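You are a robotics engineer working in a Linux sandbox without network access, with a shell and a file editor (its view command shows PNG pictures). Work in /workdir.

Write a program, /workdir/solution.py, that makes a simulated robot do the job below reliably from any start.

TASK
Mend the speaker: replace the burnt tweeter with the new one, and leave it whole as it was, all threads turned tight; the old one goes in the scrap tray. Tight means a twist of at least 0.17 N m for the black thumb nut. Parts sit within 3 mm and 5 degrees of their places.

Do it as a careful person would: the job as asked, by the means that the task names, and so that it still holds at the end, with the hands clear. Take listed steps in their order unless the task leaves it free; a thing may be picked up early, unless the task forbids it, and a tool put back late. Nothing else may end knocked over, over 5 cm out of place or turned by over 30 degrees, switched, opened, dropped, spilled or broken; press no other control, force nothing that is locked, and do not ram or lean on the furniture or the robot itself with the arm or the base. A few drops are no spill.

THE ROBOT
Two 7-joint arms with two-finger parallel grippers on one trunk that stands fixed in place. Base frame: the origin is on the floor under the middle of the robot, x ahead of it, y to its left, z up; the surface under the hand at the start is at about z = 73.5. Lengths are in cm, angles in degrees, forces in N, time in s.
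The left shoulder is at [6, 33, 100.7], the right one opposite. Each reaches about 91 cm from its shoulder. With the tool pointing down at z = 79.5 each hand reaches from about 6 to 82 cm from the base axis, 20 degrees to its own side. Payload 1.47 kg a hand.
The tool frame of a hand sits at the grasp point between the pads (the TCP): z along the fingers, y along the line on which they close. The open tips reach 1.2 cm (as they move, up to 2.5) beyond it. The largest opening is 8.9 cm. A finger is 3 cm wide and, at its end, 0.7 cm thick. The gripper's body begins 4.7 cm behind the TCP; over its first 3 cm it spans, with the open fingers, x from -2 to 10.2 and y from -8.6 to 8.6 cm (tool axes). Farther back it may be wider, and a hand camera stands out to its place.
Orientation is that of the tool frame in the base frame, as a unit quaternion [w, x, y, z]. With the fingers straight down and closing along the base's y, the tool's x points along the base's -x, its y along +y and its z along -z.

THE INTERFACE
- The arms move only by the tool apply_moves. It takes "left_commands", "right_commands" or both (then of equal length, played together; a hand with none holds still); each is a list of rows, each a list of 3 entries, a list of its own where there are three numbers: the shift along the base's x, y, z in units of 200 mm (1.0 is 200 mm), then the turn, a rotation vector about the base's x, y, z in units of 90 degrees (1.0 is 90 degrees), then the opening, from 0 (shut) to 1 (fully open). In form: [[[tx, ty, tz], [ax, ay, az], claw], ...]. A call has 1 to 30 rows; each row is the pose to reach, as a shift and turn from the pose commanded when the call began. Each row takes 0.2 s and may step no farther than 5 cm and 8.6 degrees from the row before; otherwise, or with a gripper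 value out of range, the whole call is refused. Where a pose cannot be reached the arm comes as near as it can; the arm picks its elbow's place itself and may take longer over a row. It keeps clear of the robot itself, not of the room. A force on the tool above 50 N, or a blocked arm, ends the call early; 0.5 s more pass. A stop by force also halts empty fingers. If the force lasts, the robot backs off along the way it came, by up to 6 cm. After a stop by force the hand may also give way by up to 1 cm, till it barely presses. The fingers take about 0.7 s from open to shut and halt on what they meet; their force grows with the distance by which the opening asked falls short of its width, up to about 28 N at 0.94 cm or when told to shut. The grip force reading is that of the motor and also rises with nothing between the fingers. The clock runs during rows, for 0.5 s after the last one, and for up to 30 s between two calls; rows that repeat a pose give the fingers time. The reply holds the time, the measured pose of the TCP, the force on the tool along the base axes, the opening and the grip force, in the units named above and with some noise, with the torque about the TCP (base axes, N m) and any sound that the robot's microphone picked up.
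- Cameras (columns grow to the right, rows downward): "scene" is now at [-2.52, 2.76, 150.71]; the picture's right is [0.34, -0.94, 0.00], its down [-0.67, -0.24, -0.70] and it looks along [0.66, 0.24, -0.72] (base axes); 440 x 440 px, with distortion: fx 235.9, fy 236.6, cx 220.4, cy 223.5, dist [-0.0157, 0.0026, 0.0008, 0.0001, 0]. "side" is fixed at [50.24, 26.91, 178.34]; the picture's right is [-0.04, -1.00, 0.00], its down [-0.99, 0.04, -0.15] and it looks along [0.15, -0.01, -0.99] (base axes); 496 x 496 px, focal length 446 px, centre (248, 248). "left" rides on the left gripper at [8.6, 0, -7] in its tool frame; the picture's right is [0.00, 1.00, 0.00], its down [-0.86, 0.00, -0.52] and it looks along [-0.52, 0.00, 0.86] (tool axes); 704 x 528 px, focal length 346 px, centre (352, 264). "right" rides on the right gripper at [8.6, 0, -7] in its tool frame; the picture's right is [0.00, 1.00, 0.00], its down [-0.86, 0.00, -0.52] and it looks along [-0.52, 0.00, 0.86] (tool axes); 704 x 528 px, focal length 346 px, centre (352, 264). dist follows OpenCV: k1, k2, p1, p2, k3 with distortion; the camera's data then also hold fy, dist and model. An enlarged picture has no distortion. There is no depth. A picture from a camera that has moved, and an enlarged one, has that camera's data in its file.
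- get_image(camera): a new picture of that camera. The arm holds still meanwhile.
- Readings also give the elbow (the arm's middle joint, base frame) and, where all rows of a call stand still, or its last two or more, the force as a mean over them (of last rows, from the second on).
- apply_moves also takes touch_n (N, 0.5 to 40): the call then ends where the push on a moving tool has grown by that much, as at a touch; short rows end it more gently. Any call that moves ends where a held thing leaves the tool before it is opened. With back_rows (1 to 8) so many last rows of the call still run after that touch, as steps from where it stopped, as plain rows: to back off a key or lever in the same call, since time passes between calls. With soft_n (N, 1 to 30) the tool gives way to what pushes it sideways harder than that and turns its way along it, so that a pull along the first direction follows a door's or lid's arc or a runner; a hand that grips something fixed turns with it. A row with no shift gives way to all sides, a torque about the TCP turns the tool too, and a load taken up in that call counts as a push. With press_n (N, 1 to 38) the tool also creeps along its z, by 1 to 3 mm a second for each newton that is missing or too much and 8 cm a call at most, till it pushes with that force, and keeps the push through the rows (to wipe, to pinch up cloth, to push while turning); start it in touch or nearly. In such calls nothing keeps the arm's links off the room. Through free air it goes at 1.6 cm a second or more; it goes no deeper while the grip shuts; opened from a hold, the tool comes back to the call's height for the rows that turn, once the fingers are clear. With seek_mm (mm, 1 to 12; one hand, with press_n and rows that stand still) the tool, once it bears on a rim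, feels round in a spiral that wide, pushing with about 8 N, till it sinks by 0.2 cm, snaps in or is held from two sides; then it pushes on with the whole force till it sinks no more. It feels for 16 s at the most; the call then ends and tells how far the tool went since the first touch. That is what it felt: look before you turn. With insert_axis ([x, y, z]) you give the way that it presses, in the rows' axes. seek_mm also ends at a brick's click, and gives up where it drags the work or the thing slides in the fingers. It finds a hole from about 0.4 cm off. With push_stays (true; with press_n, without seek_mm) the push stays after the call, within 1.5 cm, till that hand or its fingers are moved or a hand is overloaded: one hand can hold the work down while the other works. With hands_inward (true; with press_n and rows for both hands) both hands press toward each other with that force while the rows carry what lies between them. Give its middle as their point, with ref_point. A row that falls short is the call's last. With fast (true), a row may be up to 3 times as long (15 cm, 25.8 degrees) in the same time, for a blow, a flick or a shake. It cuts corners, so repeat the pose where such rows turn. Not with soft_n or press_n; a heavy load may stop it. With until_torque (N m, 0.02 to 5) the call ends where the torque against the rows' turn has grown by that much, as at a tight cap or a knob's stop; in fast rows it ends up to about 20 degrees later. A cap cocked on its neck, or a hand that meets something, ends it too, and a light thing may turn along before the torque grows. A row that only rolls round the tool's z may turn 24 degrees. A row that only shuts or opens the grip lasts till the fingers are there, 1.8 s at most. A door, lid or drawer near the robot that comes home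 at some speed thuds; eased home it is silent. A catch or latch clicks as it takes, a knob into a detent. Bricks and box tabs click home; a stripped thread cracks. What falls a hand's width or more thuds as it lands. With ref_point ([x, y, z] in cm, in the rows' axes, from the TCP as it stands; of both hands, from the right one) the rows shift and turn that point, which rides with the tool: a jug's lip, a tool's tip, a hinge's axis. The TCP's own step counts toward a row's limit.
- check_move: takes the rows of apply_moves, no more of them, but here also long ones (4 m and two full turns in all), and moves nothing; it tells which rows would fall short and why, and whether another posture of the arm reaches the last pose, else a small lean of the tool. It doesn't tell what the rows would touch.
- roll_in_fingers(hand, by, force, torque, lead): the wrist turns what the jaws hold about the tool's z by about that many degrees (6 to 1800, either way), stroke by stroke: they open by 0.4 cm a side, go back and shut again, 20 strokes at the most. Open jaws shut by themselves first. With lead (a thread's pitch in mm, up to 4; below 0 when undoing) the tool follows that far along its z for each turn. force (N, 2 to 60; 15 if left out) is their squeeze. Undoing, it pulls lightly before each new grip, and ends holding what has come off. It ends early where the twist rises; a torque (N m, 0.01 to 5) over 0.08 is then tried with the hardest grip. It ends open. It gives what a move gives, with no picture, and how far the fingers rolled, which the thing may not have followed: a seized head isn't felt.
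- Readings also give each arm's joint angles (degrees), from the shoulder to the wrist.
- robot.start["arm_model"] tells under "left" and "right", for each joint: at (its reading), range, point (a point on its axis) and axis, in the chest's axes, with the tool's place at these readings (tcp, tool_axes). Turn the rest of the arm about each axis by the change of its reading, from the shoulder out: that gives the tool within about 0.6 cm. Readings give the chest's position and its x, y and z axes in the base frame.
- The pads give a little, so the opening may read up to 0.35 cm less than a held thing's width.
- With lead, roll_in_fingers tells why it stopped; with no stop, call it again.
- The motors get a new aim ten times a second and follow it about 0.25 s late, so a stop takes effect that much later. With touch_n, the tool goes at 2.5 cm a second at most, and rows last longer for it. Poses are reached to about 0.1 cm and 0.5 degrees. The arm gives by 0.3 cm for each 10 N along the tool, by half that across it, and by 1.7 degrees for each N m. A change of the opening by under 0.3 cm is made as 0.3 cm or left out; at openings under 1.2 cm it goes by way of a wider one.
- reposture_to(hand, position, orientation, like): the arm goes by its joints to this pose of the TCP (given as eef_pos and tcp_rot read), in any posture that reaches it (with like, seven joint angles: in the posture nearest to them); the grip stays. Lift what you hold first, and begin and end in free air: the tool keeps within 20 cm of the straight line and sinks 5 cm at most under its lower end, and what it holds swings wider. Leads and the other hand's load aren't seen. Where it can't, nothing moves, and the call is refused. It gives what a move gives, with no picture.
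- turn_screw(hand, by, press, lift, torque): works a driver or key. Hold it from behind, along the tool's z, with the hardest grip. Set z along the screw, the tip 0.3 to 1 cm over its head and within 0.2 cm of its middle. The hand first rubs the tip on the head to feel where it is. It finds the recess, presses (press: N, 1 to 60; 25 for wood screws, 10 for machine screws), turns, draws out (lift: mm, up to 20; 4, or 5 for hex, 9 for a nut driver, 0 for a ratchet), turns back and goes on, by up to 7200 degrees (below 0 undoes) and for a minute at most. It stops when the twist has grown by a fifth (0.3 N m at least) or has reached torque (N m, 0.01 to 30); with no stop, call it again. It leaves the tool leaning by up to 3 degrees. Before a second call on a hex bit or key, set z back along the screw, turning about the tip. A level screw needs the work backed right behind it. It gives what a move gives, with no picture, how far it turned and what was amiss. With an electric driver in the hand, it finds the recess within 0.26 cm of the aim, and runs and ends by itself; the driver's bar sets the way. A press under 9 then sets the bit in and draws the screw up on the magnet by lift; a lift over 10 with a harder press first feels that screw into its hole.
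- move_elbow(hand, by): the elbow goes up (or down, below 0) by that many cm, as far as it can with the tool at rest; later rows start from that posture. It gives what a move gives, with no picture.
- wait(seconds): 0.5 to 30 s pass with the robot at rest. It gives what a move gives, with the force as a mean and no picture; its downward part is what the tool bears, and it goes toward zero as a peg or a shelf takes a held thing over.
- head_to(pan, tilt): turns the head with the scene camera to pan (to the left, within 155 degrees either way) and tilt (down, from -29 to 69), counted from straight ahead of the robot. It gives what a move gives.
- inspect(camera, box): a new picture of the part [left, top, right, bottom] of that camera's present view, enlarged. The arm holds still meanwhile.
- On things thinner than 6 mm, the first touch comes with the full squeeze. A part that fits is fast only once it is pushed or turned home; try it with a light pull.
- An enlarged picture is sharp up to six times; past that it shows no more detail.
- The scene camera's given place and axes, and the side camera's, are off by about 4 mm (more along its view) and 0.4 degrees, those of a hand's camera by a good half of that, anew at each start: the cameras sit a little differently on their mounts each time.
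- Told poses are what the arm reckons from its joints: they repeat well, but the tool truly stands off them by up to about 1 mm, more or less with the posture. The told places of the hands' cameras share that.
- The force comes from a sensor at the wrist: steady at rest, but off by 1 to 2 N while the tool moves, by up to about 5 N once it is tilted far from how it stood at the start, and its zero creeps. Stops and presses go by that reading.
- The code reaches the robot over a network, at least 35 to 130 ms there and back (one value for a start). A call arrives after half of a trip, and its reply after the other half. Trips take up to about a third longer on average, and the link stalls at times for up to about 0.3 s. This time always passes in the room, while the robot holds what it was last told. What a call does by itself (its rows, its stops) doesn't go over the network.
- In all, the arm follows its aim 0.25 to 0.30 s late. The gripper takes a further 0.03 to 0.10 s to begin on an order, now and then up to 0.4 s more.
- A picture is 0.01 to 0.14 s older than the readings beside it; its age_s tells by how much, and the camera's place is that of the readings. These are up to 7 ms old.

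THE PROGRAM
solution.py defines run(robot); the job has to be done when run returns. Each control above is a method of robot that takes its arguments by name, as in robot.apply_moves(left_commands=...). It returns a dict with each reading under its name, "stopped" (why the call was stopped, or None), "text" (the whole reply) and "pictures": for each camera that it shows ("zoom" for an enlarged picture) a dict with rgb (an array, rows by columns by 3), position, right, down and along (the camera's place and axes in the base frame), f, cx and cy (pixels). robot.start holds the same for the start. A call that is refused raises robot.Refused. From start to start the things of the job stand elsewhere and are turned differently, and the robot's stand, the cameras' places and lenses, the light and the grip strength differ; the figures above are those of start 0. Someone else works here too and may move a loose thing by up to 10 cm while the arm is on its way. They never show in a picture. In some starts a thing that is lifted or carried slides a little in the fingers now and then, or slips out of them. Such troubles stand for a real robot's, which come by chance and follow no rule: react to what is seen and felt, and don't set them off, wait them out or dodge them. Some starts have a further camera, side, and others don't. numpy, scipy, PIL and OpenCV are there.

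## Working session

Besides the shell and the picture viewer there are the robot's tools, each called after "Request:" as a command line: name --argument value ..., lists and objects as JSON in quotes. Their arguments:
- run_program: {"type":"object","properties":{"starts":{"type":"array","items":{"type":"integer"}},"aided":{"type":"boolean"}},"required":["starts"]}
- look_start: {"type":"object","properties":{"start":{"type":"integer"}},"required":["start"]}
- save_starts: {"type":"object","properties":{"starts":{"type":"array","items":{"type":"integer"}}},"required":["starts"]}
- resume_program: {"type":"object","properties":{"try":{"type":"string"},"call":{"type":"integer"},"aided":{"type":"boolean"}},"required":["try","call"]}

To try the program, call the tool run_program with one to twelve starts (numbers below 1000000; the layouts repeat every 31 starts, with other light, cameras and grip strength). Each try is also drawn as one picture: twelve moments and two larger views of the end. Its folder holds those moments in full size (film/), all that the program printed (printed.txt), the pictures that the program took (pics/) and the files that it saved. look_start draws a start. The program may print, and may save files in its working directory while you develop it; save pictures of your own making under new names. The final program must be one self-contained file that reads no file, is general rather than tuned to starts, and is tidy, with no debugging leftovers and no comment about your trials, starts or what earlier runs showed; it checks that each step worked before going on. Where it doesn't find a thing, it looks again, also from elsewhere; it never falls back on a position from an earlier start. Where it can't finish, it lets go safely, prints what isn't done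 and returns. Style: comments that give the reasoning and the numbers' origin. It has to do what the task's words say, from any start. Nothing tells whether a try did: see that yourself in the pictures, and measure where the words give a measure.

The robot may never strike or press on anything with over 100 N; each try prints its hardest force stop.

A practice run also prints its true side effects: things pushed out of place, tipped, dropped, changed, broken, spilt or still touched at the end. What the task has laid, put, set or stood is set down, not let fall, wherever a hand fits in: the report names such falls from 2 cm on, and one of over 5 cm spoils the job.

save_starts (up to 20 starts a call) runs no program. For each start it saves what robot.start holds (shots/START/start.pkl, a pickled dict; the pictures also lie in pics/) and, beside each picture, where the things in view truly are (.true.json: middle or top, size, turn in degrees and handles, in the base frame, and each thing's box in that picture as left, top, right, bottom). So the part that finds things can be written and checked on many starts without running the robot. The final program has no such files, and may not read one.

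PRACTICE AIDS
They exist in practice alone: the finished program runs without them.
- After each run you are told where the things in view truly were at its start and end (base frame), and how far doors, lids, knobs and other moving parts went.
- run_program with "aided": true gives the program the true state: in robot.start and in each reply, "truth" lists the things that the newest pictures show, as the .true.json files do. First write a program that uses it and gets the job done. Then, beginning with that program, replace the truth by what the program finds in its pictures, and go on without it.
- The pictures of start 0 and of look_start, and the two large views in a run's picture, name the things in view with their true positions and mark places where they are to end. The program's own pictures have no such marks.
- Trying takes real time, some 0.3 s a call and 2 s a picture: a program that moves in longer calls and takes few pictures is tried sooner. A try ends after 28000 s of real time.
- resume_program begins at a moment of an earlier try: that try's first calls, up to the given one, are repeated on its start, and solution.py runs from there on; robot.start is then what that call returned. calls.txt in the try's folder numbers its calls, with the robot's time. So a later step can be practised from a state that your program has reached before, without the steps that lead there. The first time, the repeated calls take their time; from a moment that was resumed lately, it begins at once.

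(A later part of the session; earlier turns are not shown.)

View /workdir/pics/a.png

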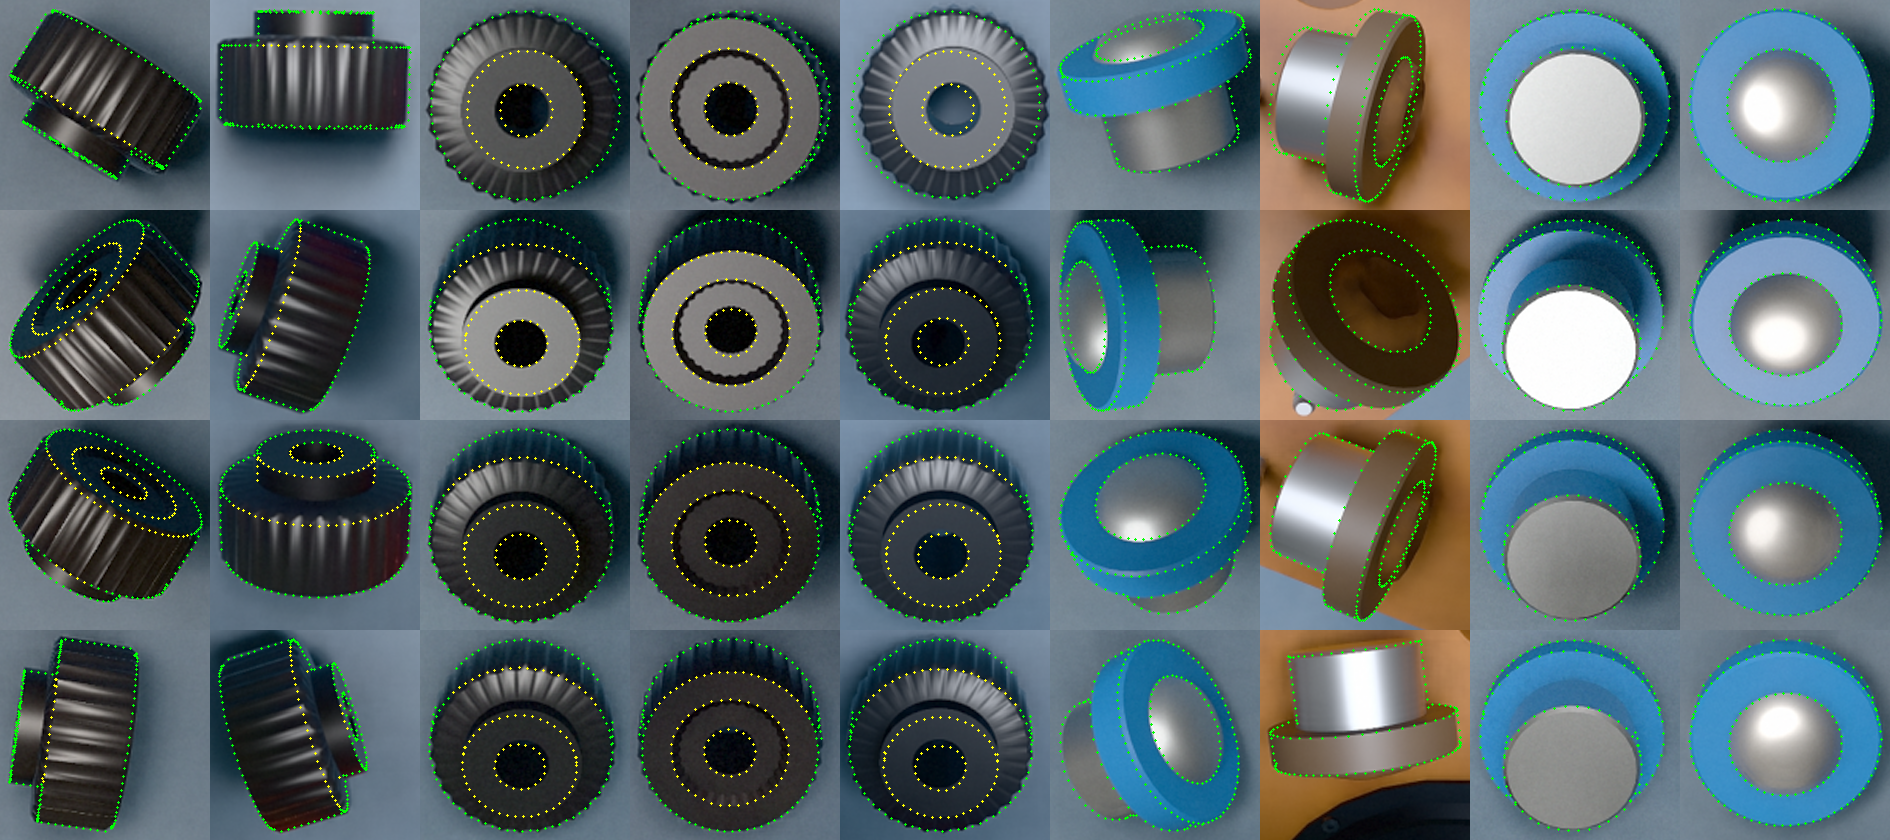

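```bash
cd /workdir && ls . dev && wc -l dev/p*.py && cat dev/p0_head.py dev/p1_geom.py dev/p2_parts.py
```

```text
.:
__pycache__
build.sh
dev
dev_013
dev_015
final.py
la.sh
lg.sh
mont.py
pics
reach.py
runs
shots
solution.py
start0
summ.py

dev:
cal30.pkl
e1.py
e2.py
e3.py
e4.py
e5.py
e6.py
e7.py
lib0.py
mont.py
p0_head.py
p1_geom.py
p2_parts.py
p3_vision.py
p4_arm.py
p5_job.py
pm.py
shapes.py
solution_013.py
sub.py
t1.py
t10.py
t11.py
t12.py
t13.py
t14.py
t15.py
t2.py
t3.py
t4.py
t5.py
t6.py
t7.py
t8.py
t9.py
tail_log.py
x_drop.py
x_tight.py
    1 dev/p0_head.py
   66 dev/p1_geom.py
  190 dev/p2_parts.py
  292 dev/p3_vision.py
  212 dev/p4_arm.py
  683 dev/p5_job.py
   10 dev/pm.py
 1454 total
"""Mends the speaker: takes off the nuts and the face plate, swaps the tweeters, puts it together."""
import contextlib
import itertools

import cv2
import numpy as np
from scipy.optimize import least_squares
from scipy.spatial.transform import Rotation

# ----------------------------------------------------------------------------------------------
# Poses: 4 x 4 matrices, lengths in cm, angles in degrees
# ----------------------------------------------------------------------------------------------

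STILL = (0, 0, 0)


def pose(position=STILL, turn=STILL):
    """A pose from a position and a rotation vector."""
    m = np.eye(4)
    m[:3, :3] = Rotation.from_rotvec(turn, degrees=True).as_matrix()
    m[:3, 3] = position
    return m


def upright(position, yaw=0.0):
    return pose(position, (0, 0, yaw))


def shifted(m, by):
    return pose(by) @ m


def apply(m, points):
    return np.asarray(points, float) @ m[:3, :3].T + m[:3, 3]


def turn_of(m):
    return Rotation.from_matrix(m[:3, :3]).as_rotvec(degrees=True)


def wrap(angle, period=360.0):
    return (angle + period / 2) % period - period / 2


def heading(vector):
    return float(np.degrees(np.arctan2(vector[1], vector[0])))


def yaw_of(m):
    return heading(m[:3, 0])


def lean_of(m):
    """The angle between a part's own z and the vertical."""
    return float(np.degrees(np.arccos(np.clip(m[2, 2], -1, 1))))


def unit(vectors):
    return vectors / (np.linalg.norm(vectors, axis=-1, keepdims=True) + 1e-9)


def gap(a, b):
    """The level distance between two points."""
    return float(np.hypot(a[0] - b[0], a[1] - b[1]))


inverse = np.linalg.inv
# ----------------------------------------------------------------------------------------------
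# The things on the table. Their sizes were measured on the parts, from several sides.
# ----------------------------------------------------------------------------------------------

TABLE_Z = 73.5
SPEAKER_Z = TABLE_Z + 7.5       # the face that bears the tweeter, the plate and the studs
TRAY_Z = TABLE_Z + 0.4          # the tray's floor
STUD_X, STUD_HEIGHT = 4.5, 2.2  # the studs stand either side of the tweeter's hole
NUT_SEAT = 1.4                  # a nut's foot over that face when it bears on the plate
NUT_START = 2.0                 # and when its thread just takes
PITCH = 0.1                     # M6 thread
TIGHT = 0.17                    # N m, as the task sets it


def outline(half_x, half_y, corner, z, spacing, centre=(0, 0)):
    """Points on a level rectangle with round corners, each with the way the edge runs there."""
    rows = []
    for quarter, (sx, sy) in enumerate([(1, 1), (-1, 1), (-1, -1), (1, -1)]):
        hub = np.array([sx * (half_x - corner), sy * (half_y - corner)])
        count = max(2, round(np.pi / 2 * corner / spacing))
        for angle in (quarter + (np.arange(count) + 0.5) / count) * np.pi / 2:
            normal = np.array([np.cos(angle), np.sin(angle)])
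            rows.append([*(hub + corner * normal), *normal])
        normal = np.round([-np.sin(quarter * np.pi / 2), np.cos(quarter * np.pi / 2)])
        length = 2 * ((half_y if quarter % 2 else half_x) - corner)
        count = round(length / spacing)
        for way in (np.arange(count) + 0.5) / max(count, 1) * length:
            point = hub + corner * normal + way * np.array([-normal[1], normal[0]])
            rows.append([*point, *normal])
    return np.array([[x + centre[0], y + centre[1], z, -ny, nx, 0] for x, y, nx, ny in rows])


def ring(radius, z, spacing, centre=(0, 0)):
    return outline(radius, radius, radius, z, spacing, centre)


def box_corners(low, high):
    return np.array(list(itertools.product(*zip(low, high))), float)


class Thing:
    """Something known by its edges and by the boxes (low, high) that it fills in its own frame.

    period is the turn after which it looks the same, 0 for a round thing. tint tests the
    colour at the points swatch, where the shape alone doesn't tell which thing it is.
    """

    def __init__(self, name, edges, boxes, period, swatch=None, tint=None):
        self.name, self.edges, self.boxes = name, np.vstack(edges), np.array(boxes, float)
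        self.low, self.high = self.boxes[0]
        self.size = np.hypot(*self.edges[:, :2].T).max()
        self.period, self.swatch, self.tint = period, swatch, tint
        self.at = None  # the pose in which it was last seen or left
        self.astray = False  # True from a fall till it is seen again

    @property
    def place(self):
        return self.at[:3, 3]

    def corners(self, at):
        return apply(at, box_corners(self.low, self.high))

    def showing(self, at, eye):
        """The edges that face the eye, and for each whether a picture is bound to show it."""
        return self.edges, np.ones(len(self.edges), bool)

    def distance(self, points):
        """From each point to the nearest box; below 0 inside."""
        p = apply(inverse(self.at), points)[..., None, :]
        out = np.maximum(self.boxes[:, 0] - p, p - self.boxes[:, 1])
        return (np.linalg.norm(np.maximum(out, 0), axis=-1) + np.minimum(out.max(-1), 0)).min(-1)

    def level_distance(self, points):
        """The same as seen from above, to the first and main box."""
        p = apply(inverse(upright(self.place, yaw_of(self.at))), points)[..., :2]
        out = np.maximum(self.low[:2] - p, p - self.high[:2])
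        return np.linalg.norm(np.maximum(out, 0), axis=-1) + np.minimum(out.max(-1), 0)

    def covers(self, point):
        return self.at is not None and self.level_distance(point) < 0

    def hides(self, points, eye):
        """Whether it stands between each point and the eye, within 10 cm of the point."""
        way = points[:, None] + unit(eye - points)[:, None] * np.arange(0.3, 10, 0.8)[:, None]
        return self.distance(way).min(1) < -0.25


class Part(Thing):
    """A thing that gets picked up across its width, with the TCP at grip over its origin.

    grip leaves the finger tips, which reach 2.2 to 2.5 cm beyond the TCP at these widths,
    0.25 cm over the face that the part rests on. claw opens the fingers by 0.7 to 1 cm a side.
    """

    def __init__(self, *description, grip, claw, **colour):
        super().__init__(*description, **colour)
        self.width, self.grip, self.claw = 2 * self.high[1], grip, claw

    def postures(self):
        """The turns in which it may come to rest after a fall, in groups of like ones."""
        leans = [STILL, (25, 0, 0), (-25, 0, 0), (0, 20, 0), (0, -20, 0)]
        return [[upright(STILL, yaw) @ pose(turn=lean) for yaw in range(0, 180, 4)]
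                for lean in leans]


class RoundPart(Part):
    """A part made of drums (radius, bottom, top), which lies on its side at side_lean degrees.

    screen is what may stand in front of it. Of a black one, only the silhouette always shows.
    """

    def __init__(self, name, edges, drums, side_lean, screen, black=False, **more):
        self.drums, self.side_lean, self.screen, self.black = np.array(drums), side_lean, screen, black
        radius, _, top = np.round(self.drums.max(0), 1)
        box = [(-radius, -radius, self.drums[:, 1].min()), (radius, radius, top)]
        super().__init__(name, edges, [box], 0, **more)

    def postures(self):
        return [[upright(STILL, yaw) @ pose(turn=(0, lean, 0))
                 for yaw in range(0, 360, 20 if lean % 180 else 360)]
                for lean in (0, 30, self.side_lean, 180)]

    def pierced(self, points, rays, start):
        """Whether each line runs through a drum, farther than start from its point."""
        radius, bottom, top = (self.drums + (-0.04, 0.04, -0.04)).T  # grazing doesn't count
        (x, y, z), (dx, dy, dz) = points.T[..., None], rays.T[..., None] + 1e-9
        level = dx * dx + dy * dy
        middle = -(x * dx + y * dy) / level
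        half = np.sqrt(np.maximum(middle ** 2 - (x * x + y * y - radius ** 2) / level, 0))
        enter, leave = np.sort([(bottom - z) / dz, (top - z) / dz], axis=0)
        enter = np.maximum(np.maximum(enter, middle - half), start)
        return (np.minimum(leave, middle + half) > enter).any(1)

    def showing(self, at, eye):
        own, edges = apply(inverse(at), eye), [self.edges]
        aside = np.hypot(*own[:2])
        for radius, bottom, top in self.drums[self.drums[:, 0] < aside]:
            # A drum's wall is outlined where the lines of sight touch it.
            count = int(12 * (top - bottom) / self.size * aside / np.linalg.norm(own))
            for angle in np.arctan2(own[1], own[0]) + np.arccos(radius / aside) * np.array([-1, 1]):
                edges += [[radius * np.cos(angle), radius * np.sin(angle), z, 0, 0, 1]
                          for z in np.linspace(bottom, top, count + 2)[1:-1]]
        edges = np.vstack(edges)
        edges = edges[~self.pierced(edges[:, :3], unit(own - edges[:, :3]), 0.05)
                      & ~self.screen.hides(apply(at, edges[:, :3]), eye)]
        if not self.black:
            return edges, np.ones(len(edges), bool)
        rays = unit(own - edges[:, :3])
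        beside = 0.12 * unit(np.cross(rays, edges[:, 3:]))
        return edges, ~(self.pierced(edges[:, :3] + beside, rays, -9)
                        & self.pierced(edges[:, :3] - beside, rays, -9))


def make_speaker():
    """The origin is the middle of the tweeter's hole; x runs along the studs."""
    edges = [outline(7.5, 12.5, 0.6, 0, 0.5, (0, -6.8)), ring(6.0, 0.15, 0.5, (0, -11.8))]
    studs = [[(x - 0.3, -0.3, 0), (x + 0.3, 0.3, STUD_HEIGHT)] for x in (-STUD_X, STUD_X)]
    return Thing("speaker", edges, [[(-7.5, -19.3, -7.5), (7.5, 5.7, 0)], *studs], 360)


def make_tray():
    walls = [[(x - 0.2, -5.5, 0), (x + 0.2, 5.5, 2.5)] for x in (-6.3, 6.3)]
    walls += [[(-6.5, y - 0.2, 0), (6.5, y + 0.2, 2.5)] for y in (-5.3, 5.3)]
    return Thing("scrap tray", [outline(6.35, 5.35, 0.95, 2.45, 0.4)],
                 [[(-6.5, -5.5, 0), (6.5, 5.5, 0.4)], *walls], 180,
                 swatch=ring(4.0, 1.5, 1.0)[:, :3],
                 tint=lambda red, green, blue: red > 1.4 * max(green, blue))


def make_plate():
    edges = [outline(5.99, 2.78, 1.2, 1.4, 0.3), ring(1.5, 1.07, 0.3),
             ring(0.365, 1.39, 0.2, (STUD_X, 0)), ring(0.365, 1.39, 0.2, (-STUD_X, 0))]
    return Part("face plate", edges, [[(-6, -2.8, 0), (6, 2.8, 1.4)]], 180, grip=2.45, claw=0.85)


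def make_nut(name, speaker):
    """A knurled body on a narrow collar; the origin is under the collar."""
    edges = [ring(1.13, 1.39, 0.1), ring(0.755, 1.38, 0.12), ring(0.33, 1.37, 0.1),
             ring(1.17, 0.42, 0.1), ring(0.72, 0, 0.1), ring(0.32, 0, 0.1)]
    return RoundPart(name, edges, [(0.72, 0, 0.45), (1.18, 0.38, 1.4)], 90, speaker, black=True,
                     grip=2.75, claw=0.44)


def make_tweeter(name, speaker, tint):
    """A dome on a flange, under which the origin is, and from which the magnet hangs."""
    edges = [ring(2.29, 0.88, 0.2), ring(1.345, 1.0, 0.2), ring(2.29, 0.04, 0.3),
             ring(1.6, -1.72, 0.25)]
    return RoundPart(name, edges, [(1.6, -1.8, 0.1), (2.29, 0, 0.9)], 68, speaker,
                     grip=2.55, claw=0.72, swatch=ring(1.85, 1.0, 0.5)[:, :3], tint=tint)
```

```bash
cd /workdir && cat dev/p3_vision.py
```

```text
# ----------------------------------------------------------------------------------------------
# Seeing: a part is found by its edges, which keep their place whatever the light and colour cast
# ----------------------------------------------------------------------------------------------


class View:
    """One picture of an arm's hand camera. It is rough till that camera has been calibrated."""

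    def __init__(self, picture, arm, shrink=1.0):
        self.arm, self.rough = arm, arm.mount is None
        self.told = np.eye(4)
        axes = np.column_stack([picture["right"], picture["down"], picture["along"]])
        self.told[:3, :3] = Rotation.from_matrix(axes).as_matrix()
        self.told[:3, 3] = picture["position"] - np.mean(arm.offsets, 0)
        self.camera = self.told if self.rough else self.told @ arm.mount
        full = np.asarray(picture["rgb"], np.float32)
        size = np.array(full.shape[1::-1])
        self.rgb = cv2.resize(full, np.round(size / shrink).astype(int),
                              interpolation=cv2.INTER_AREA)
        scale = self.rgb.shape[1::-1] / size
        self.focal = scale * [picture["f"], picture.get("fy", picture["f"])]
        # The told centre counts from the picture's corner, arrays from the first pixel's middle.
        self.centre = scale * [picture["cx"], picture["cy"]] - 0.5
        self.dist = picture.get("dist")
        # On a root scale an edge between two dark faces counts nearly as one between light ones.
        self.tone = cv2.GaussianBlur(np.sqrt(self.rgb + 12.0), (0, 0), 0.9)
        self.clear = np.ones(self.rgb.shape[:2], np.uint8)
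        for hull in finger_hulls(arm["width"]):
            self.hide(apply(arm.pose, hull))

    @property
    def eye(self):
        return self.camera[:3, 3]

    def project(self, points, camera=None):
        p = apply(inverse(self.camera if camera is None else camera), points)
        q = p[..., :2] / np.maximum(p[..., 2:], 0.5)
        if self.dist is not None:
            k1, k2, p1, p2, k3 = self.dist
            x, y = np.clip(q[..., 0], -2, 2), np.clip(q[..., 1], -2, 2)
            r2 = x * x + y * y
            radial = 1 + r2 * (k1 + r2 * (k2 + r2 * k3))
            q = np.stack([x * radial + 2 * p1 * x * y + p2 * (r2 + 2 * x * x),
                          y * radial + 2 * p2 * x * y + p1 * (r2 + 2 * y * y)], -1)
        return q * self.focal + self.centre

    def hide(self, corners):
        """Leaves out what a convex body with these corners covers."""
        hull = cv2.convexHull(np.clip(self.project(corners), -9000, 9000).astype(np.int32))
        cv2.fillConvexPoly(self.clear, hull, 0)

    def shows(self, pixels):
        rows, columns = self.clear.shape
        u, v = np.moveaxis(np.round(np.clip(pixels, -9000, 9000)).astype(int), -1, 0)
        inside = (u >= 3) & (u < columns - 3) & (v >= 3) & (v < rows - 3)
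        return inside & (self.clear[np.clip(v, 0, rows - 1), np.clip(u, 0, columns - 1)] > 0)

    def sample(self, image, pixels):
        return cv2.remap(image, pixels.astype(np.float32), None, cv2.INTER_LINEAR,
                         borderMode=cv2.BORDER_REPLICATE)

    def colour(self, points):
        """The median colour at those of the points that show, or None."""
        pixels = self.project(points)
        pixels = pixels[self.shows(pixels)]
        return np.median(self.sample(self.rgb, pixels[None])[0], 0) if len(pixels) > 2 else None

    def pixel_size(self, point):
        """How many cm a pixel spans at a point."""
        return max(apply(inverse(self.camera), point)[2], 3.0) / self.focal[0]


def level_grid(low, high, step, z):
    x, y = np.meshgrid(np.arange(low[0], high[0], step), np.arange(low[1], high[1], step))
    return np.stack([x, y, np.full_like(x, z)], -1)


def edge_field(view, grid):
    """Redraws the view from straight above and gives each cell's edge as a doubled-angle vector.

    Doubling the angle makes dark-to-light and light-to-dark the same edge. The length saturates,
    so that a faint edge all round a part outweighs a strong one along a piece of it.
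    """
    pixels = view.project(grid)
    flat = cv2.GaussianBlur(view.sample(view.tone, pixels), (0, 0), 0.8)
    gx, gy = (cv2.Sobel(flat, cv2.CV_32F, dx, 1 - dx) / 8 for dx in (1, 0))
    field = np.stack([(gx * gx - gy * gy).sum(-1), (2 * gx * gy).sum(-1)], -1)
    field /= (gx * gx + gy * gy).sum(-1, keepdims=True) + 0.12 ** 2
    return field * view.shows(pixels)[..., None].astype(np.float32)


def search(view, thing, turns, z, near, radius, count=3):
    """The best few poses of the thing in any of the turns, its origin at height z round near."""
    origin = np.array([near[0], near[1], z])
    shapes = [thing.showing(shifted(turn, origin), view.eye)[0] for turn in turns]
    shapes = [(apply(turn, s[:, :3]), apply(turn, s[:, 3:])) for turn, s in zip(turns, shapes)]
    heights = np.concatenate([points[:, 2] for points, _ in shapes])
    if not len(heights):
        return []
    # The picture is redrawn at the height of most edges; the others go there along the sight.
    level = np.median(heights)
    slant = (view.eye - origin)[:2] / (view.eye[2] - z - level)
    shapes = [(p[:, :2] - (p[:, 2:] - level) * slant, t[:, :2] - t[:, 2:] * slant)
              for p, t in shapes]
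    step = max(view.pixel_size(origin + (0, 0, level)), thing.size / 55, radius / 400)
    half = int(max(np.abs(points).max(initial=0) for points, _ in shapes) / step) + 2
    border = radius + (half + 1) * step
    grid = level_grid(origin[:2] - border, origin[:2] + border, step, z + level)
    field = edge_field(view, grid)
    best = np.full(np.subtract(grid.shape[:2], 2 * half), -1, np.float32)
    best_turn = np.zeros(best.shape, int)
    for number, (points, runs) in enumerate(shapes):
        cells = np.round(points / step).astype(int) + half
        angle = 2 * np.arctan2(runs[:, 0], -runs[:, 1])
        pattern = np.zeros((2 * half + 1, 2 * half + 1, 2), np.float32)
        np.add.at(pattern, (cells[:, 1], cells[:, 0]), np.c_[np.cos(angle), np.sin(angle)])
        score = cv2.matchTemplate(field, pattern / max(len(points), 70), cv2.TM_CCORR)
        best_turn[score > best] = number
        best = np.maximum(best, score)
    found = []
    for _ in range(40):
        _, score, _, (column, row) = cv2.minMaxLoc(best)
        if score < 0.1 or len(found) == count:
            break
        cv2.circle(best, (column, row), max(2, int(0.25 * thing.size / step)), -1.0, -1)
        at = shifted(turns[best_turn[row, column]], (*grid[row + half, column + half, :2], z))
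        if has_its_colour(view, thing, at):
            found.append(at)
    return found


def has_its_colour(view, thing, at):
    if thing.tint is None:
        return True
    colour = view.colour(apply(at, thing.swatch))
    return colour is not None and thing.tint(*colour)


def match_edges(view, thing, at, span):
    """Looks across each visible edge of the thing, span pixels either way, for the picture's.

    Returns the model points, the edge normals in the picture, the matched pixels, a weight
    from 0 (no edge there) to 1, and which edges the picture was bound to show.
    """
    edges, bound = thing.showing(at, view.eye)
    pixels = view.project(apply(at, edges[:, :3]))
    keep = view.shows(pixels)
    edges, bound, pixels = edges[keep], bound[keep], pixels[keep]
    if not len(edges):
        return edges[:, :3], pixels, pixels, np.zeros(0), bound
    along = unit(view.project(apply(at, edges[:, :3] + 0.01 * edges[:, 3:])) - pixels)
    across = np.c_[along[:, 1], -along[:, 0]]
    offsets = np.arange(-span - 1, span + 1.01, 0.5)
    line = pixels[:, None] + offsets[None, :, None] * across[:, None]
    profile = sum(view.sample(view.tone, line + k * along[:, None]) for k in (-1, 0, 1)) / 3
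    slope = np.linalg.norm(profile[:, 2:] - profile[:, :-2], axis=-1)
    left, middle, right = slope[:, :-2], slope[:, 1:-1], slope[:, 2:]
    offsets = offsets[2:-2]
    strength = middle ** 2 / (middle ** 2 + 0.15 ** 2)
    merit = (middle >= left) & (middle > right)
    merit = merit * strength * middle ** 0.25 * np.exp(-0.5 * (offsets / (0.7 * span)) ** 2)
    pick = (np.arange(len(edges)), merit.argmax(1))
    bend = np.minimum(left[pick] - 2 * middle[pick] + right[pick], -1e-6)
    offset = offsets[pick[1]] + np.clip(0.25 * (left[pick] - right[pick]) / bend, -0.25, 0.25)
    weight = np.where(merit[pick] > 0, strength[pick], 0.0)
    return edges[:, :3], across, pixels + offset[:, None] * across, weight, bound


def misfit(view, matches, at, scale, camera=None):
    """The pixel errors, so bent that a wrong match beyond scale counts little (Cauchy's loss)."""
    points, across, pixels, weight, _ = matches
    off = ((view.project(apply(at, points), camera) - pixels) * across).sum(1)
    return np.sign(off) * scale * np.sqrt(np.log1p(weight * (off / scale) ** 2))


# What a fit may change: shifts along the base's axes, and turns about the thing's own.
SLIDE, LIFT, ROCK, TIP, TURN = (0, 1), (2,), (3,), (4,), (5,)
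ANY = SLIDE + LIFT + ROCK + TIP + TURN


def fit(views, thing, at, free, slack=0.0):
    """Draws the thing onto the pictures' edges, from which it may lie slack cm off.

    Returns the pose, the share of its visible edge points that lie on an edge, and their number.
    """
    def changed(values):
        full = np.zeros(6)
        full[free] = values
        return shifted(at @ pose(turn=10 * full[3:]), full[:3])

    def errors(values):
        # The small pull toward the start keeps what the edges don't tell from running off.
        new = changed(values)
        return np.concatenate([0.3 * values, *(misfit(view, matched, new, reach / 4)
                                               for view, matched in zip(views, matches))])

    free = [way for way in free if thing.period or way not in TURN]
    span = np.clip(slack / views[0].pixel_size(at[:3, 3]), 4, 16)
    for reach in [*np.geomspace(span, 2, 2 if span < 6 else 3), 2.0]:
        matches = [match_edges(view, thing, at, reach) for view in views]
        if sum(matched[3].sum() for matched in matches) < 10:
            return at, 0.0, 0.0
        at = changed(least_squares(errors, np.zeros(len(free)), max_nfev=15).x)
    met = sought = 0.0
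    for view in views:
        points, across, pixels, weight, bound = match_edges(view, thing, at, 2.0)
        off = ((view.project(apply(at, points)) - pixels) * across).sum(1)
        met += (weight * (np.abs(off) < 1.0)).sum()
        sought += np.maximum(bound, weight).sum()
    # Under 70 points are too few to tell a thing by, so those lacking count as missed.
    return at, met / max(sought, 70), met


def settle(view, thing, guess, slack):
    """Fits the thing at the height and lean of the guess. Returns what fit returns."""
    z, big = guess[2, 3], thing.size > 10
    at, share, met = loose = fit([view], thing, guess, SLIDE + TURN, slack)
    if share > 0.2 and view.rough:
        # As told, the camera may stand 0.6 cm too near or too far, which changes the size.
        loose = fit([view], thing, at, SLIDE + TURN + LIFT, 0.4)
    if loose[1] > 0.35 and big:
        # On a big thing even the 1 mm by which the hand's told pose is off shows.
        loose = fit([view], thing, loose[0], ANY)
    if abs(loose[0][2, 3] - z) > 1.3 or lean_of(loose[0]) > 2 or loose[1] < share:
        return at, share, met
    return upright((*loose[0][:2, 3], z), yaw_of(loose[0])) if big else at, *loose[1:]


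def calibrate(views, speaker, poses):
    """The correction of the camera's told pose that makes the views agree on the speaker.

    poses are the speaker's poses as fitted in each view. Taken with the wrist turned to different
    sides, the views show the mounting error as a disagreement. Returns the correction, the
    speaker's pose and the median misfit in pixels.
    """
    def unpack(v):
        # The views can't tell a lower camera from a higher speaker, so its height is held.
        return pose(v[:3], v[3:6]), upright((*v[6:8], SPEAKER_Z), v[8])

    def errors(v):
        mount, at = unpack(v)
        fits = [misfit(view, m, at, scale, view.told @ mount) for view, m in zip(views, matches)]
        return np.concatenate([*fits, 2 * v[:6]])

    values = np.r_[np.zeros(6), poses[0][:2, 3], yaw_of(poses[0])]
    for scale in (4, 1, 0.5, 0.5):
        if scale != 1:
            matches = [match_edges(view, speaker, at, 2.5) for view, at in zip(views, poses)]
        result = least_squares(errors, values)
        values = result.x
        mount, at = unpack(values)
        poses = [at] * len(views)
        for view in views:
            view.camera = view.told @ mount
    return mount, at, float(np.median(np.abs(result.fun)))


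class Table:
    """A map of where the table top was seen to be bare."""

    STEP = 0.5

    def __init__(self):
        self.grid = level_grid((35, -60), (105, 100), self.STEP, TABLE_Z)
        self.bare = np.zeros(self.grid.shape[:2], bool)

    def update(self, view, speaker):
        """Bare is what is even and coloured like most of the ground round the speaker."""
        pixels = view.project(self.grid)
        ray = view.eye - self.grid
        shown = view.shows(pixels) & (np.hypot(ray[..., 0], ray[..., 1]) < 1.2 * ray[..., 2])
        sample = shown & self.bare
        if sample.sum() < 200:
            sample = shown & (np.abs(speaker.level_distance(self.grid) - 9) < 6)
        if sample.sum() < 200:
            return
        shade = np.log(view.sample(view.tone, pixels))
        steep = np.hypot(*np.gradient(shade, axis=(0, 1))).max(-1)
        shade -= np.median(shade[sample], 0)
        light = shade.mean(-1)
        cast = np.linalg.norm(shade - light[..., None], axis=-1)
        like = (cast < 0.08) & (np.abs(light) < 0.3) & (steep < 0.06)
        self.bare |= shown & like

    def room(self):
        """For each cell, how far the nearest one is that is not known to be bare."""
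        return cv2.distanceTransform(self.bare.astype(np.uint8), cv2.DIST_L2, 5) * self.STEP

    def avoid(self, point):
        self.bare &= np.linalg.norm(self.grid[..., :2] - point[:2], axis=-1) > 2
```

```bash
cd /workdir && cat dev/p4_arm.py
```

```text
# ----------------------------------------------------------------------------------------------
# Moving
# ----------------------------------------------------------------------------------------------

# From the arm's model: the wrist's centre lies 24.7 cm behind the TCP and 7.6 cm aside, and at
# most 64.9 cm from the shoulder. Short of that by 0.7 cm the arm still follows well.
WRIST_BACK, WRIST_ASIDE, LONGEST_STRETCH = 24.7, 7.6, 64.2
FULL_OPENING = 8.88
CAMERA = np.array([8.6, 0, -7])  # in the tool frame


class Setback(Exception):
    """Something didn't go as planned; the step is then begun anew from what is seen."""


def hand_pose(position, facing, tilt=0.0):
    """Fingers down, the camera on the side facing; tilt swings the fingers toward that side."""
    return upright(position, facing) @ pose(turn=(180, 0, 0)) @ pose(turn=(0, tilt, 0))


def tilt_for(held):
    """The hand's tilt at which a part held in that pose is upright."""
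    return wrap(np.degrees(np.arctan2(held[0, 2], -held[2, 2])) - 80) + 80


def tip_length(width):
    """How far the finger tips reach beyond the TCP; they swing on links, so it varies."""
    return np.interp(width, [0, 2.4, 4.4, 6.2, FULL_OPENING], [2.41, 2.51, 2.36, 2.06, 1.22])


def finger_hulls(width):
    """The corners of each finger's blade and of its links, in the tool frame."""
    tip, inner = tip_length(width), width / 2
    hulls = []
    for side in (-1, 1):
        hulls.append(box_corners((-1.55, side * inner, tip - 4.6), (1.55, side * (inner + 1), tip)))
        hulls.append(np.vstack([
            box_corners((-1.8, side * (inner + 0.3), tip - 3), (1.8, side * (inner + 1.4), -4.7)),
            box_corners((-2, side * max(inner - 1.2, 1), -4.7), (2, side * (inner + 3.8), -4.7))]))
    return hulls


def hand_points(width):
    """Points all over the fingers, the underside of the gripper's body, and the wrist."""
    tip, inner = tip_length(width), width / 2
    profile = [(0, tip), (0.7, tip), (0.9, tip - 1.5), (1.4, tip - 3), (2.6, -3), (3.8, -4.5)]
    fingers = [(x, side * (inner + y), z) for x in np.linspace(-1.5, 1.5, 5)
               for side in (-1, 1) for y, z in profile]
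    body = level_grid((-2, -8.6), (10.3, 8.7), 1.22, -4.7).reshape(-1, 3)
    wrist = [ring(5, z, 3)[:, :3] for z in range(-9, -25, -3)]
    return np.vstack([fingers, body, *wrist])


class Arm:
    """One arm, moved to poses in the base frame.

    Rows count from the commanded pose, which isn't told, so it is tracked here as aim.
    """

    def __init__(self, robot, side):
        self.robot, self.side = robot, side
        self.shoulder = np.array([6, 33 if side == "left" else -33, 100.7])
        self.folded = hand_pose((38, 0.9 * self.shoulder[1], 108), 0, 10)  # out of the way
        self.reading = robot.start
        self.aim, self.rests = self.pose, 0
        self.claw = 1.0
        self.mount, self.offsets = None, []  # corrections of the camera's told pose
        self.idle = 0.0  # the upward force as last read in free air
        self.load = self.held = None  # the part in the fingers, and its pose in the tool frame

    def __getitem__(self, quantity):
        return self.reading[f"{self.side}_{quantity}"]

    @property
    def pose(self):
        w, *xyz = self["tcp_rot"]
        return pose(self["eef_pos"], Rotation.from_quat([*xyz, w]).as_rotvec(degrees=True))

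    @property
    def push(self):
        """How hard the hand presses down; below 0 it pulls up."""
        return self["contact_force"][2] - self.idle

    def bearing(self, point):
        """The facing at which the wrist's last joint is in the middle of its range."""
        return heading(np.subtract(point[:2], self.shoulder[:2]))

    def twist(self, hand):
        return wrap(yaw_of(hand) - self.bearing(hand[:3, 3]))

    def reaches(self, hand):
        to_wrist = apply(hand, (0, 0, -WRIST_BACK)) - self.shoulder
        along = to_wrist @ hand[:3, 2]
        aside = np.linalg.norm(to_wrist - along * hand[:3, 2])
        return np.hypot(along, aside - WRIST_ASIDE) <= LONGEST_STRETCH

    def within_reach(self, hand):
        """The pose, drawn toward the shoulder as far as it has to be."""
        inward = upright(STILL, self.bearing(hand[:3, 3]))[:3, 0] * -0.2
        while not self.reaches(hand) and gap(hand[:3, 3], self.shoulder) > 30:
            hand = shifted(hand, inward)
        return hand

    def vantage(self, point, height):
        """A pose that has the camera that high over a point, with the fingers out of its way."""
        hand = hand_pose(STILL, self.bearing(point), 20)
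        return self.within_reach(shifted(hand, np.add(point, (0, 0, height)) - apply(hand, CAMERA)))

    def unfold(self, hand):
        """Goes to a high pose by the joints, elbow up and the wrist's joints in mid range.

        A straight move close by the shoulder would swing the elbow out sideways, into the wall.
        """
        if self.aim[2, 3] < SPEAKER_Z + 12:  # on that way the hand may sink by 5 cm
            self.rise(SPEAKER_Z + 13 - self.aim[2, 3], 4.0)
        x, y, z, w = Rotation.from_matrix(hand[:3, :3]).as_quat().tolist()
        swing = self.bearing(hand[:3, 3]) * (-1 if self.side == "left" else 1)
        self.reading = self.robot.reposture_to(
            hand=self.side, position=hand[:3, 3].tolist(), orientation=[w, x, y, z],
            like=[swing, 0, 0, 100, 0, 70, 0])
        self.aim, self.rests = self.pose, 0

    def play(self, rows, **options):
        """Runs rows of (shift, turn, claw), counted from the aim. False if they were cut short."""
        commands = [[(np.array(shift) / 20).tolist(), (np.array(turn) / 90).tolist(), claw]
                    for shift, turn, claw in rows]
        self.reading = self.robot.apply_moves(**{f"{self.side}_commands": commands}, **options)
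        shift, turn, self.claw = rows[-1]
        stop = self.reading["stopped"] or ""
        if stop or "press_n" in options:
            self.aim, self.rests = self.pose, 0
        else:
            self.aim = pose(self.aim[:3, 3] + shift, turn) @ shifted(self.aim, -self.aim[:3, 3])
        if self.load:
            self.load.at = self.pose @ self.held
            if self["width"] < 0.4 * self.load.width or "left the tool" in stop:
                lost, self.load = self.load, None
                lost.astray = True
                raise Setback(f"the {lost.name} slipped out of the fingers")
        return not stop

    def follow(self, target, step, **options):
        """Goes straight to the target, step cm a row. False if it was stopped on the way."""
        start = self.aim
        # The wrist turns the way round that doesn't pass the ends of its range.
        swing = self.twist(target) - self.twist(start)
        swing += wrap(self.bearing(target[:3, 3]) - self.bearing(start[:3, 3]))
        lean = turn_of(upright(STILL, -swing) @ target @ inverse(start))
        shift = target[:3, 3] - start[:3, 3]
        count = int(max(np.linalg.norm(shift) / step, (abs(swing) + np.linalg.norm(lean)) / 8)) + 1
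        path = [pose(start[:3, 3] + t * shift, (0, 0, t * swing)) @ pose(turn=t * lean)
                @ shifted(start, -start[:3, 3]) for t in [*np.arange(1, count + 1) / count, 1.0]]
        for first in range(0, len(path), 22):  # 22 rows turn by less than half a turn
            rows = [(p[:3, 3] - self.aim[:3, 3], turn_of(p @ inverse(self.aim)), self.claw)
                    for p in path[first:first + 22]]
            if not self.play(rows, **options):
                return False
        return True

    def move(self, target, step=4.0):
        """A move through free air, after which the reading tells where the aim truly is."""
        for _ in range(3):
            if not self.follow(target, step):
                raise Setback(f"the {self.side} arm was stopped on its way")
            # The arm comes to rest up to 0.05 cm off its aim, so readings are averaged in.
            error = self.pose @ inverse(self.aim)
            miss = self.pose[:3, 3] - self.aim[:3, 3]
            self.rests += 1
            there = np.linalg.norm(miss) < 0.4 and np.linalg.norm(turn_of(error)) < 1.5
            share = max(1 / self.rests, 0.25) if there else 1.0
            self.aim = (pose(self.aim[:3, 3] + share * miss, share * turn_of(error))
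                        @ shifted(self.aim, -self.aim[:3, 3]))
            if there:
                self.idle = self["contact_force"][2]
                return
        raise Setback(f"the {self.side} arm doesn't get to where it should")

    def rise(self, by, step=2.0):
        self.move(self.within_reach(shifted(self.aim, (0, 0, by))), step)

    def set_claw(self, claw):
        self.play([(STILL, STILL, claw)])

    def take(self, part):
        """Notes the part as held. The pads have centred it and turned it square to them."""
        held = inverse(self.pose) @ part.at
        square = hand_pose(STILL, 180 if part.period and held[1, 1] > 0 else 0, tilt_for(held))
        self.load, self.held = part, shifted(inverse(square), held[:3, 3] * (1, 0, 1))

    def release(self):
        part, self.load = self.load, None
        self.set_claw(part.claw)

    def look(self):
        picture = self.robot.get_image(camera=self.side)["pictures"][self.side]
        # The camera's told place stands off the told pose of the tool by a steady 1 or 2 mm.
        self.offsets.append(picture["position"] - apply(self.pose, CAMERA))
        return View(picture, self)

    def look_closely(self, view, part, at):
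        """An enlarged view of where the part is taken to be."""
        pixels = view.project(part.corners(at))
        size = np.array(view.clear.shape[::-1])
        low = np.clip(pixels.min(0) - 20, 0, size - 60)
        high = np.clip(pixels.max(0) + 20, low + 60, size)
        box = np.r_[low, high].astype(int).tolist()
        picture = self.robot.inspect(camera=self.side, box=box)["pictures"]["zoom"]
        # About 120 pixels across a part are enough, and shrinking to that evens out the grain.
        scale = np.clip(view.pixel_size(at[:3, 3]) / min(part.size / 58, 0.05), 1, 4)
        return View(picture, self, max(1, picture["f"] / view.focal[0] / scale))
```

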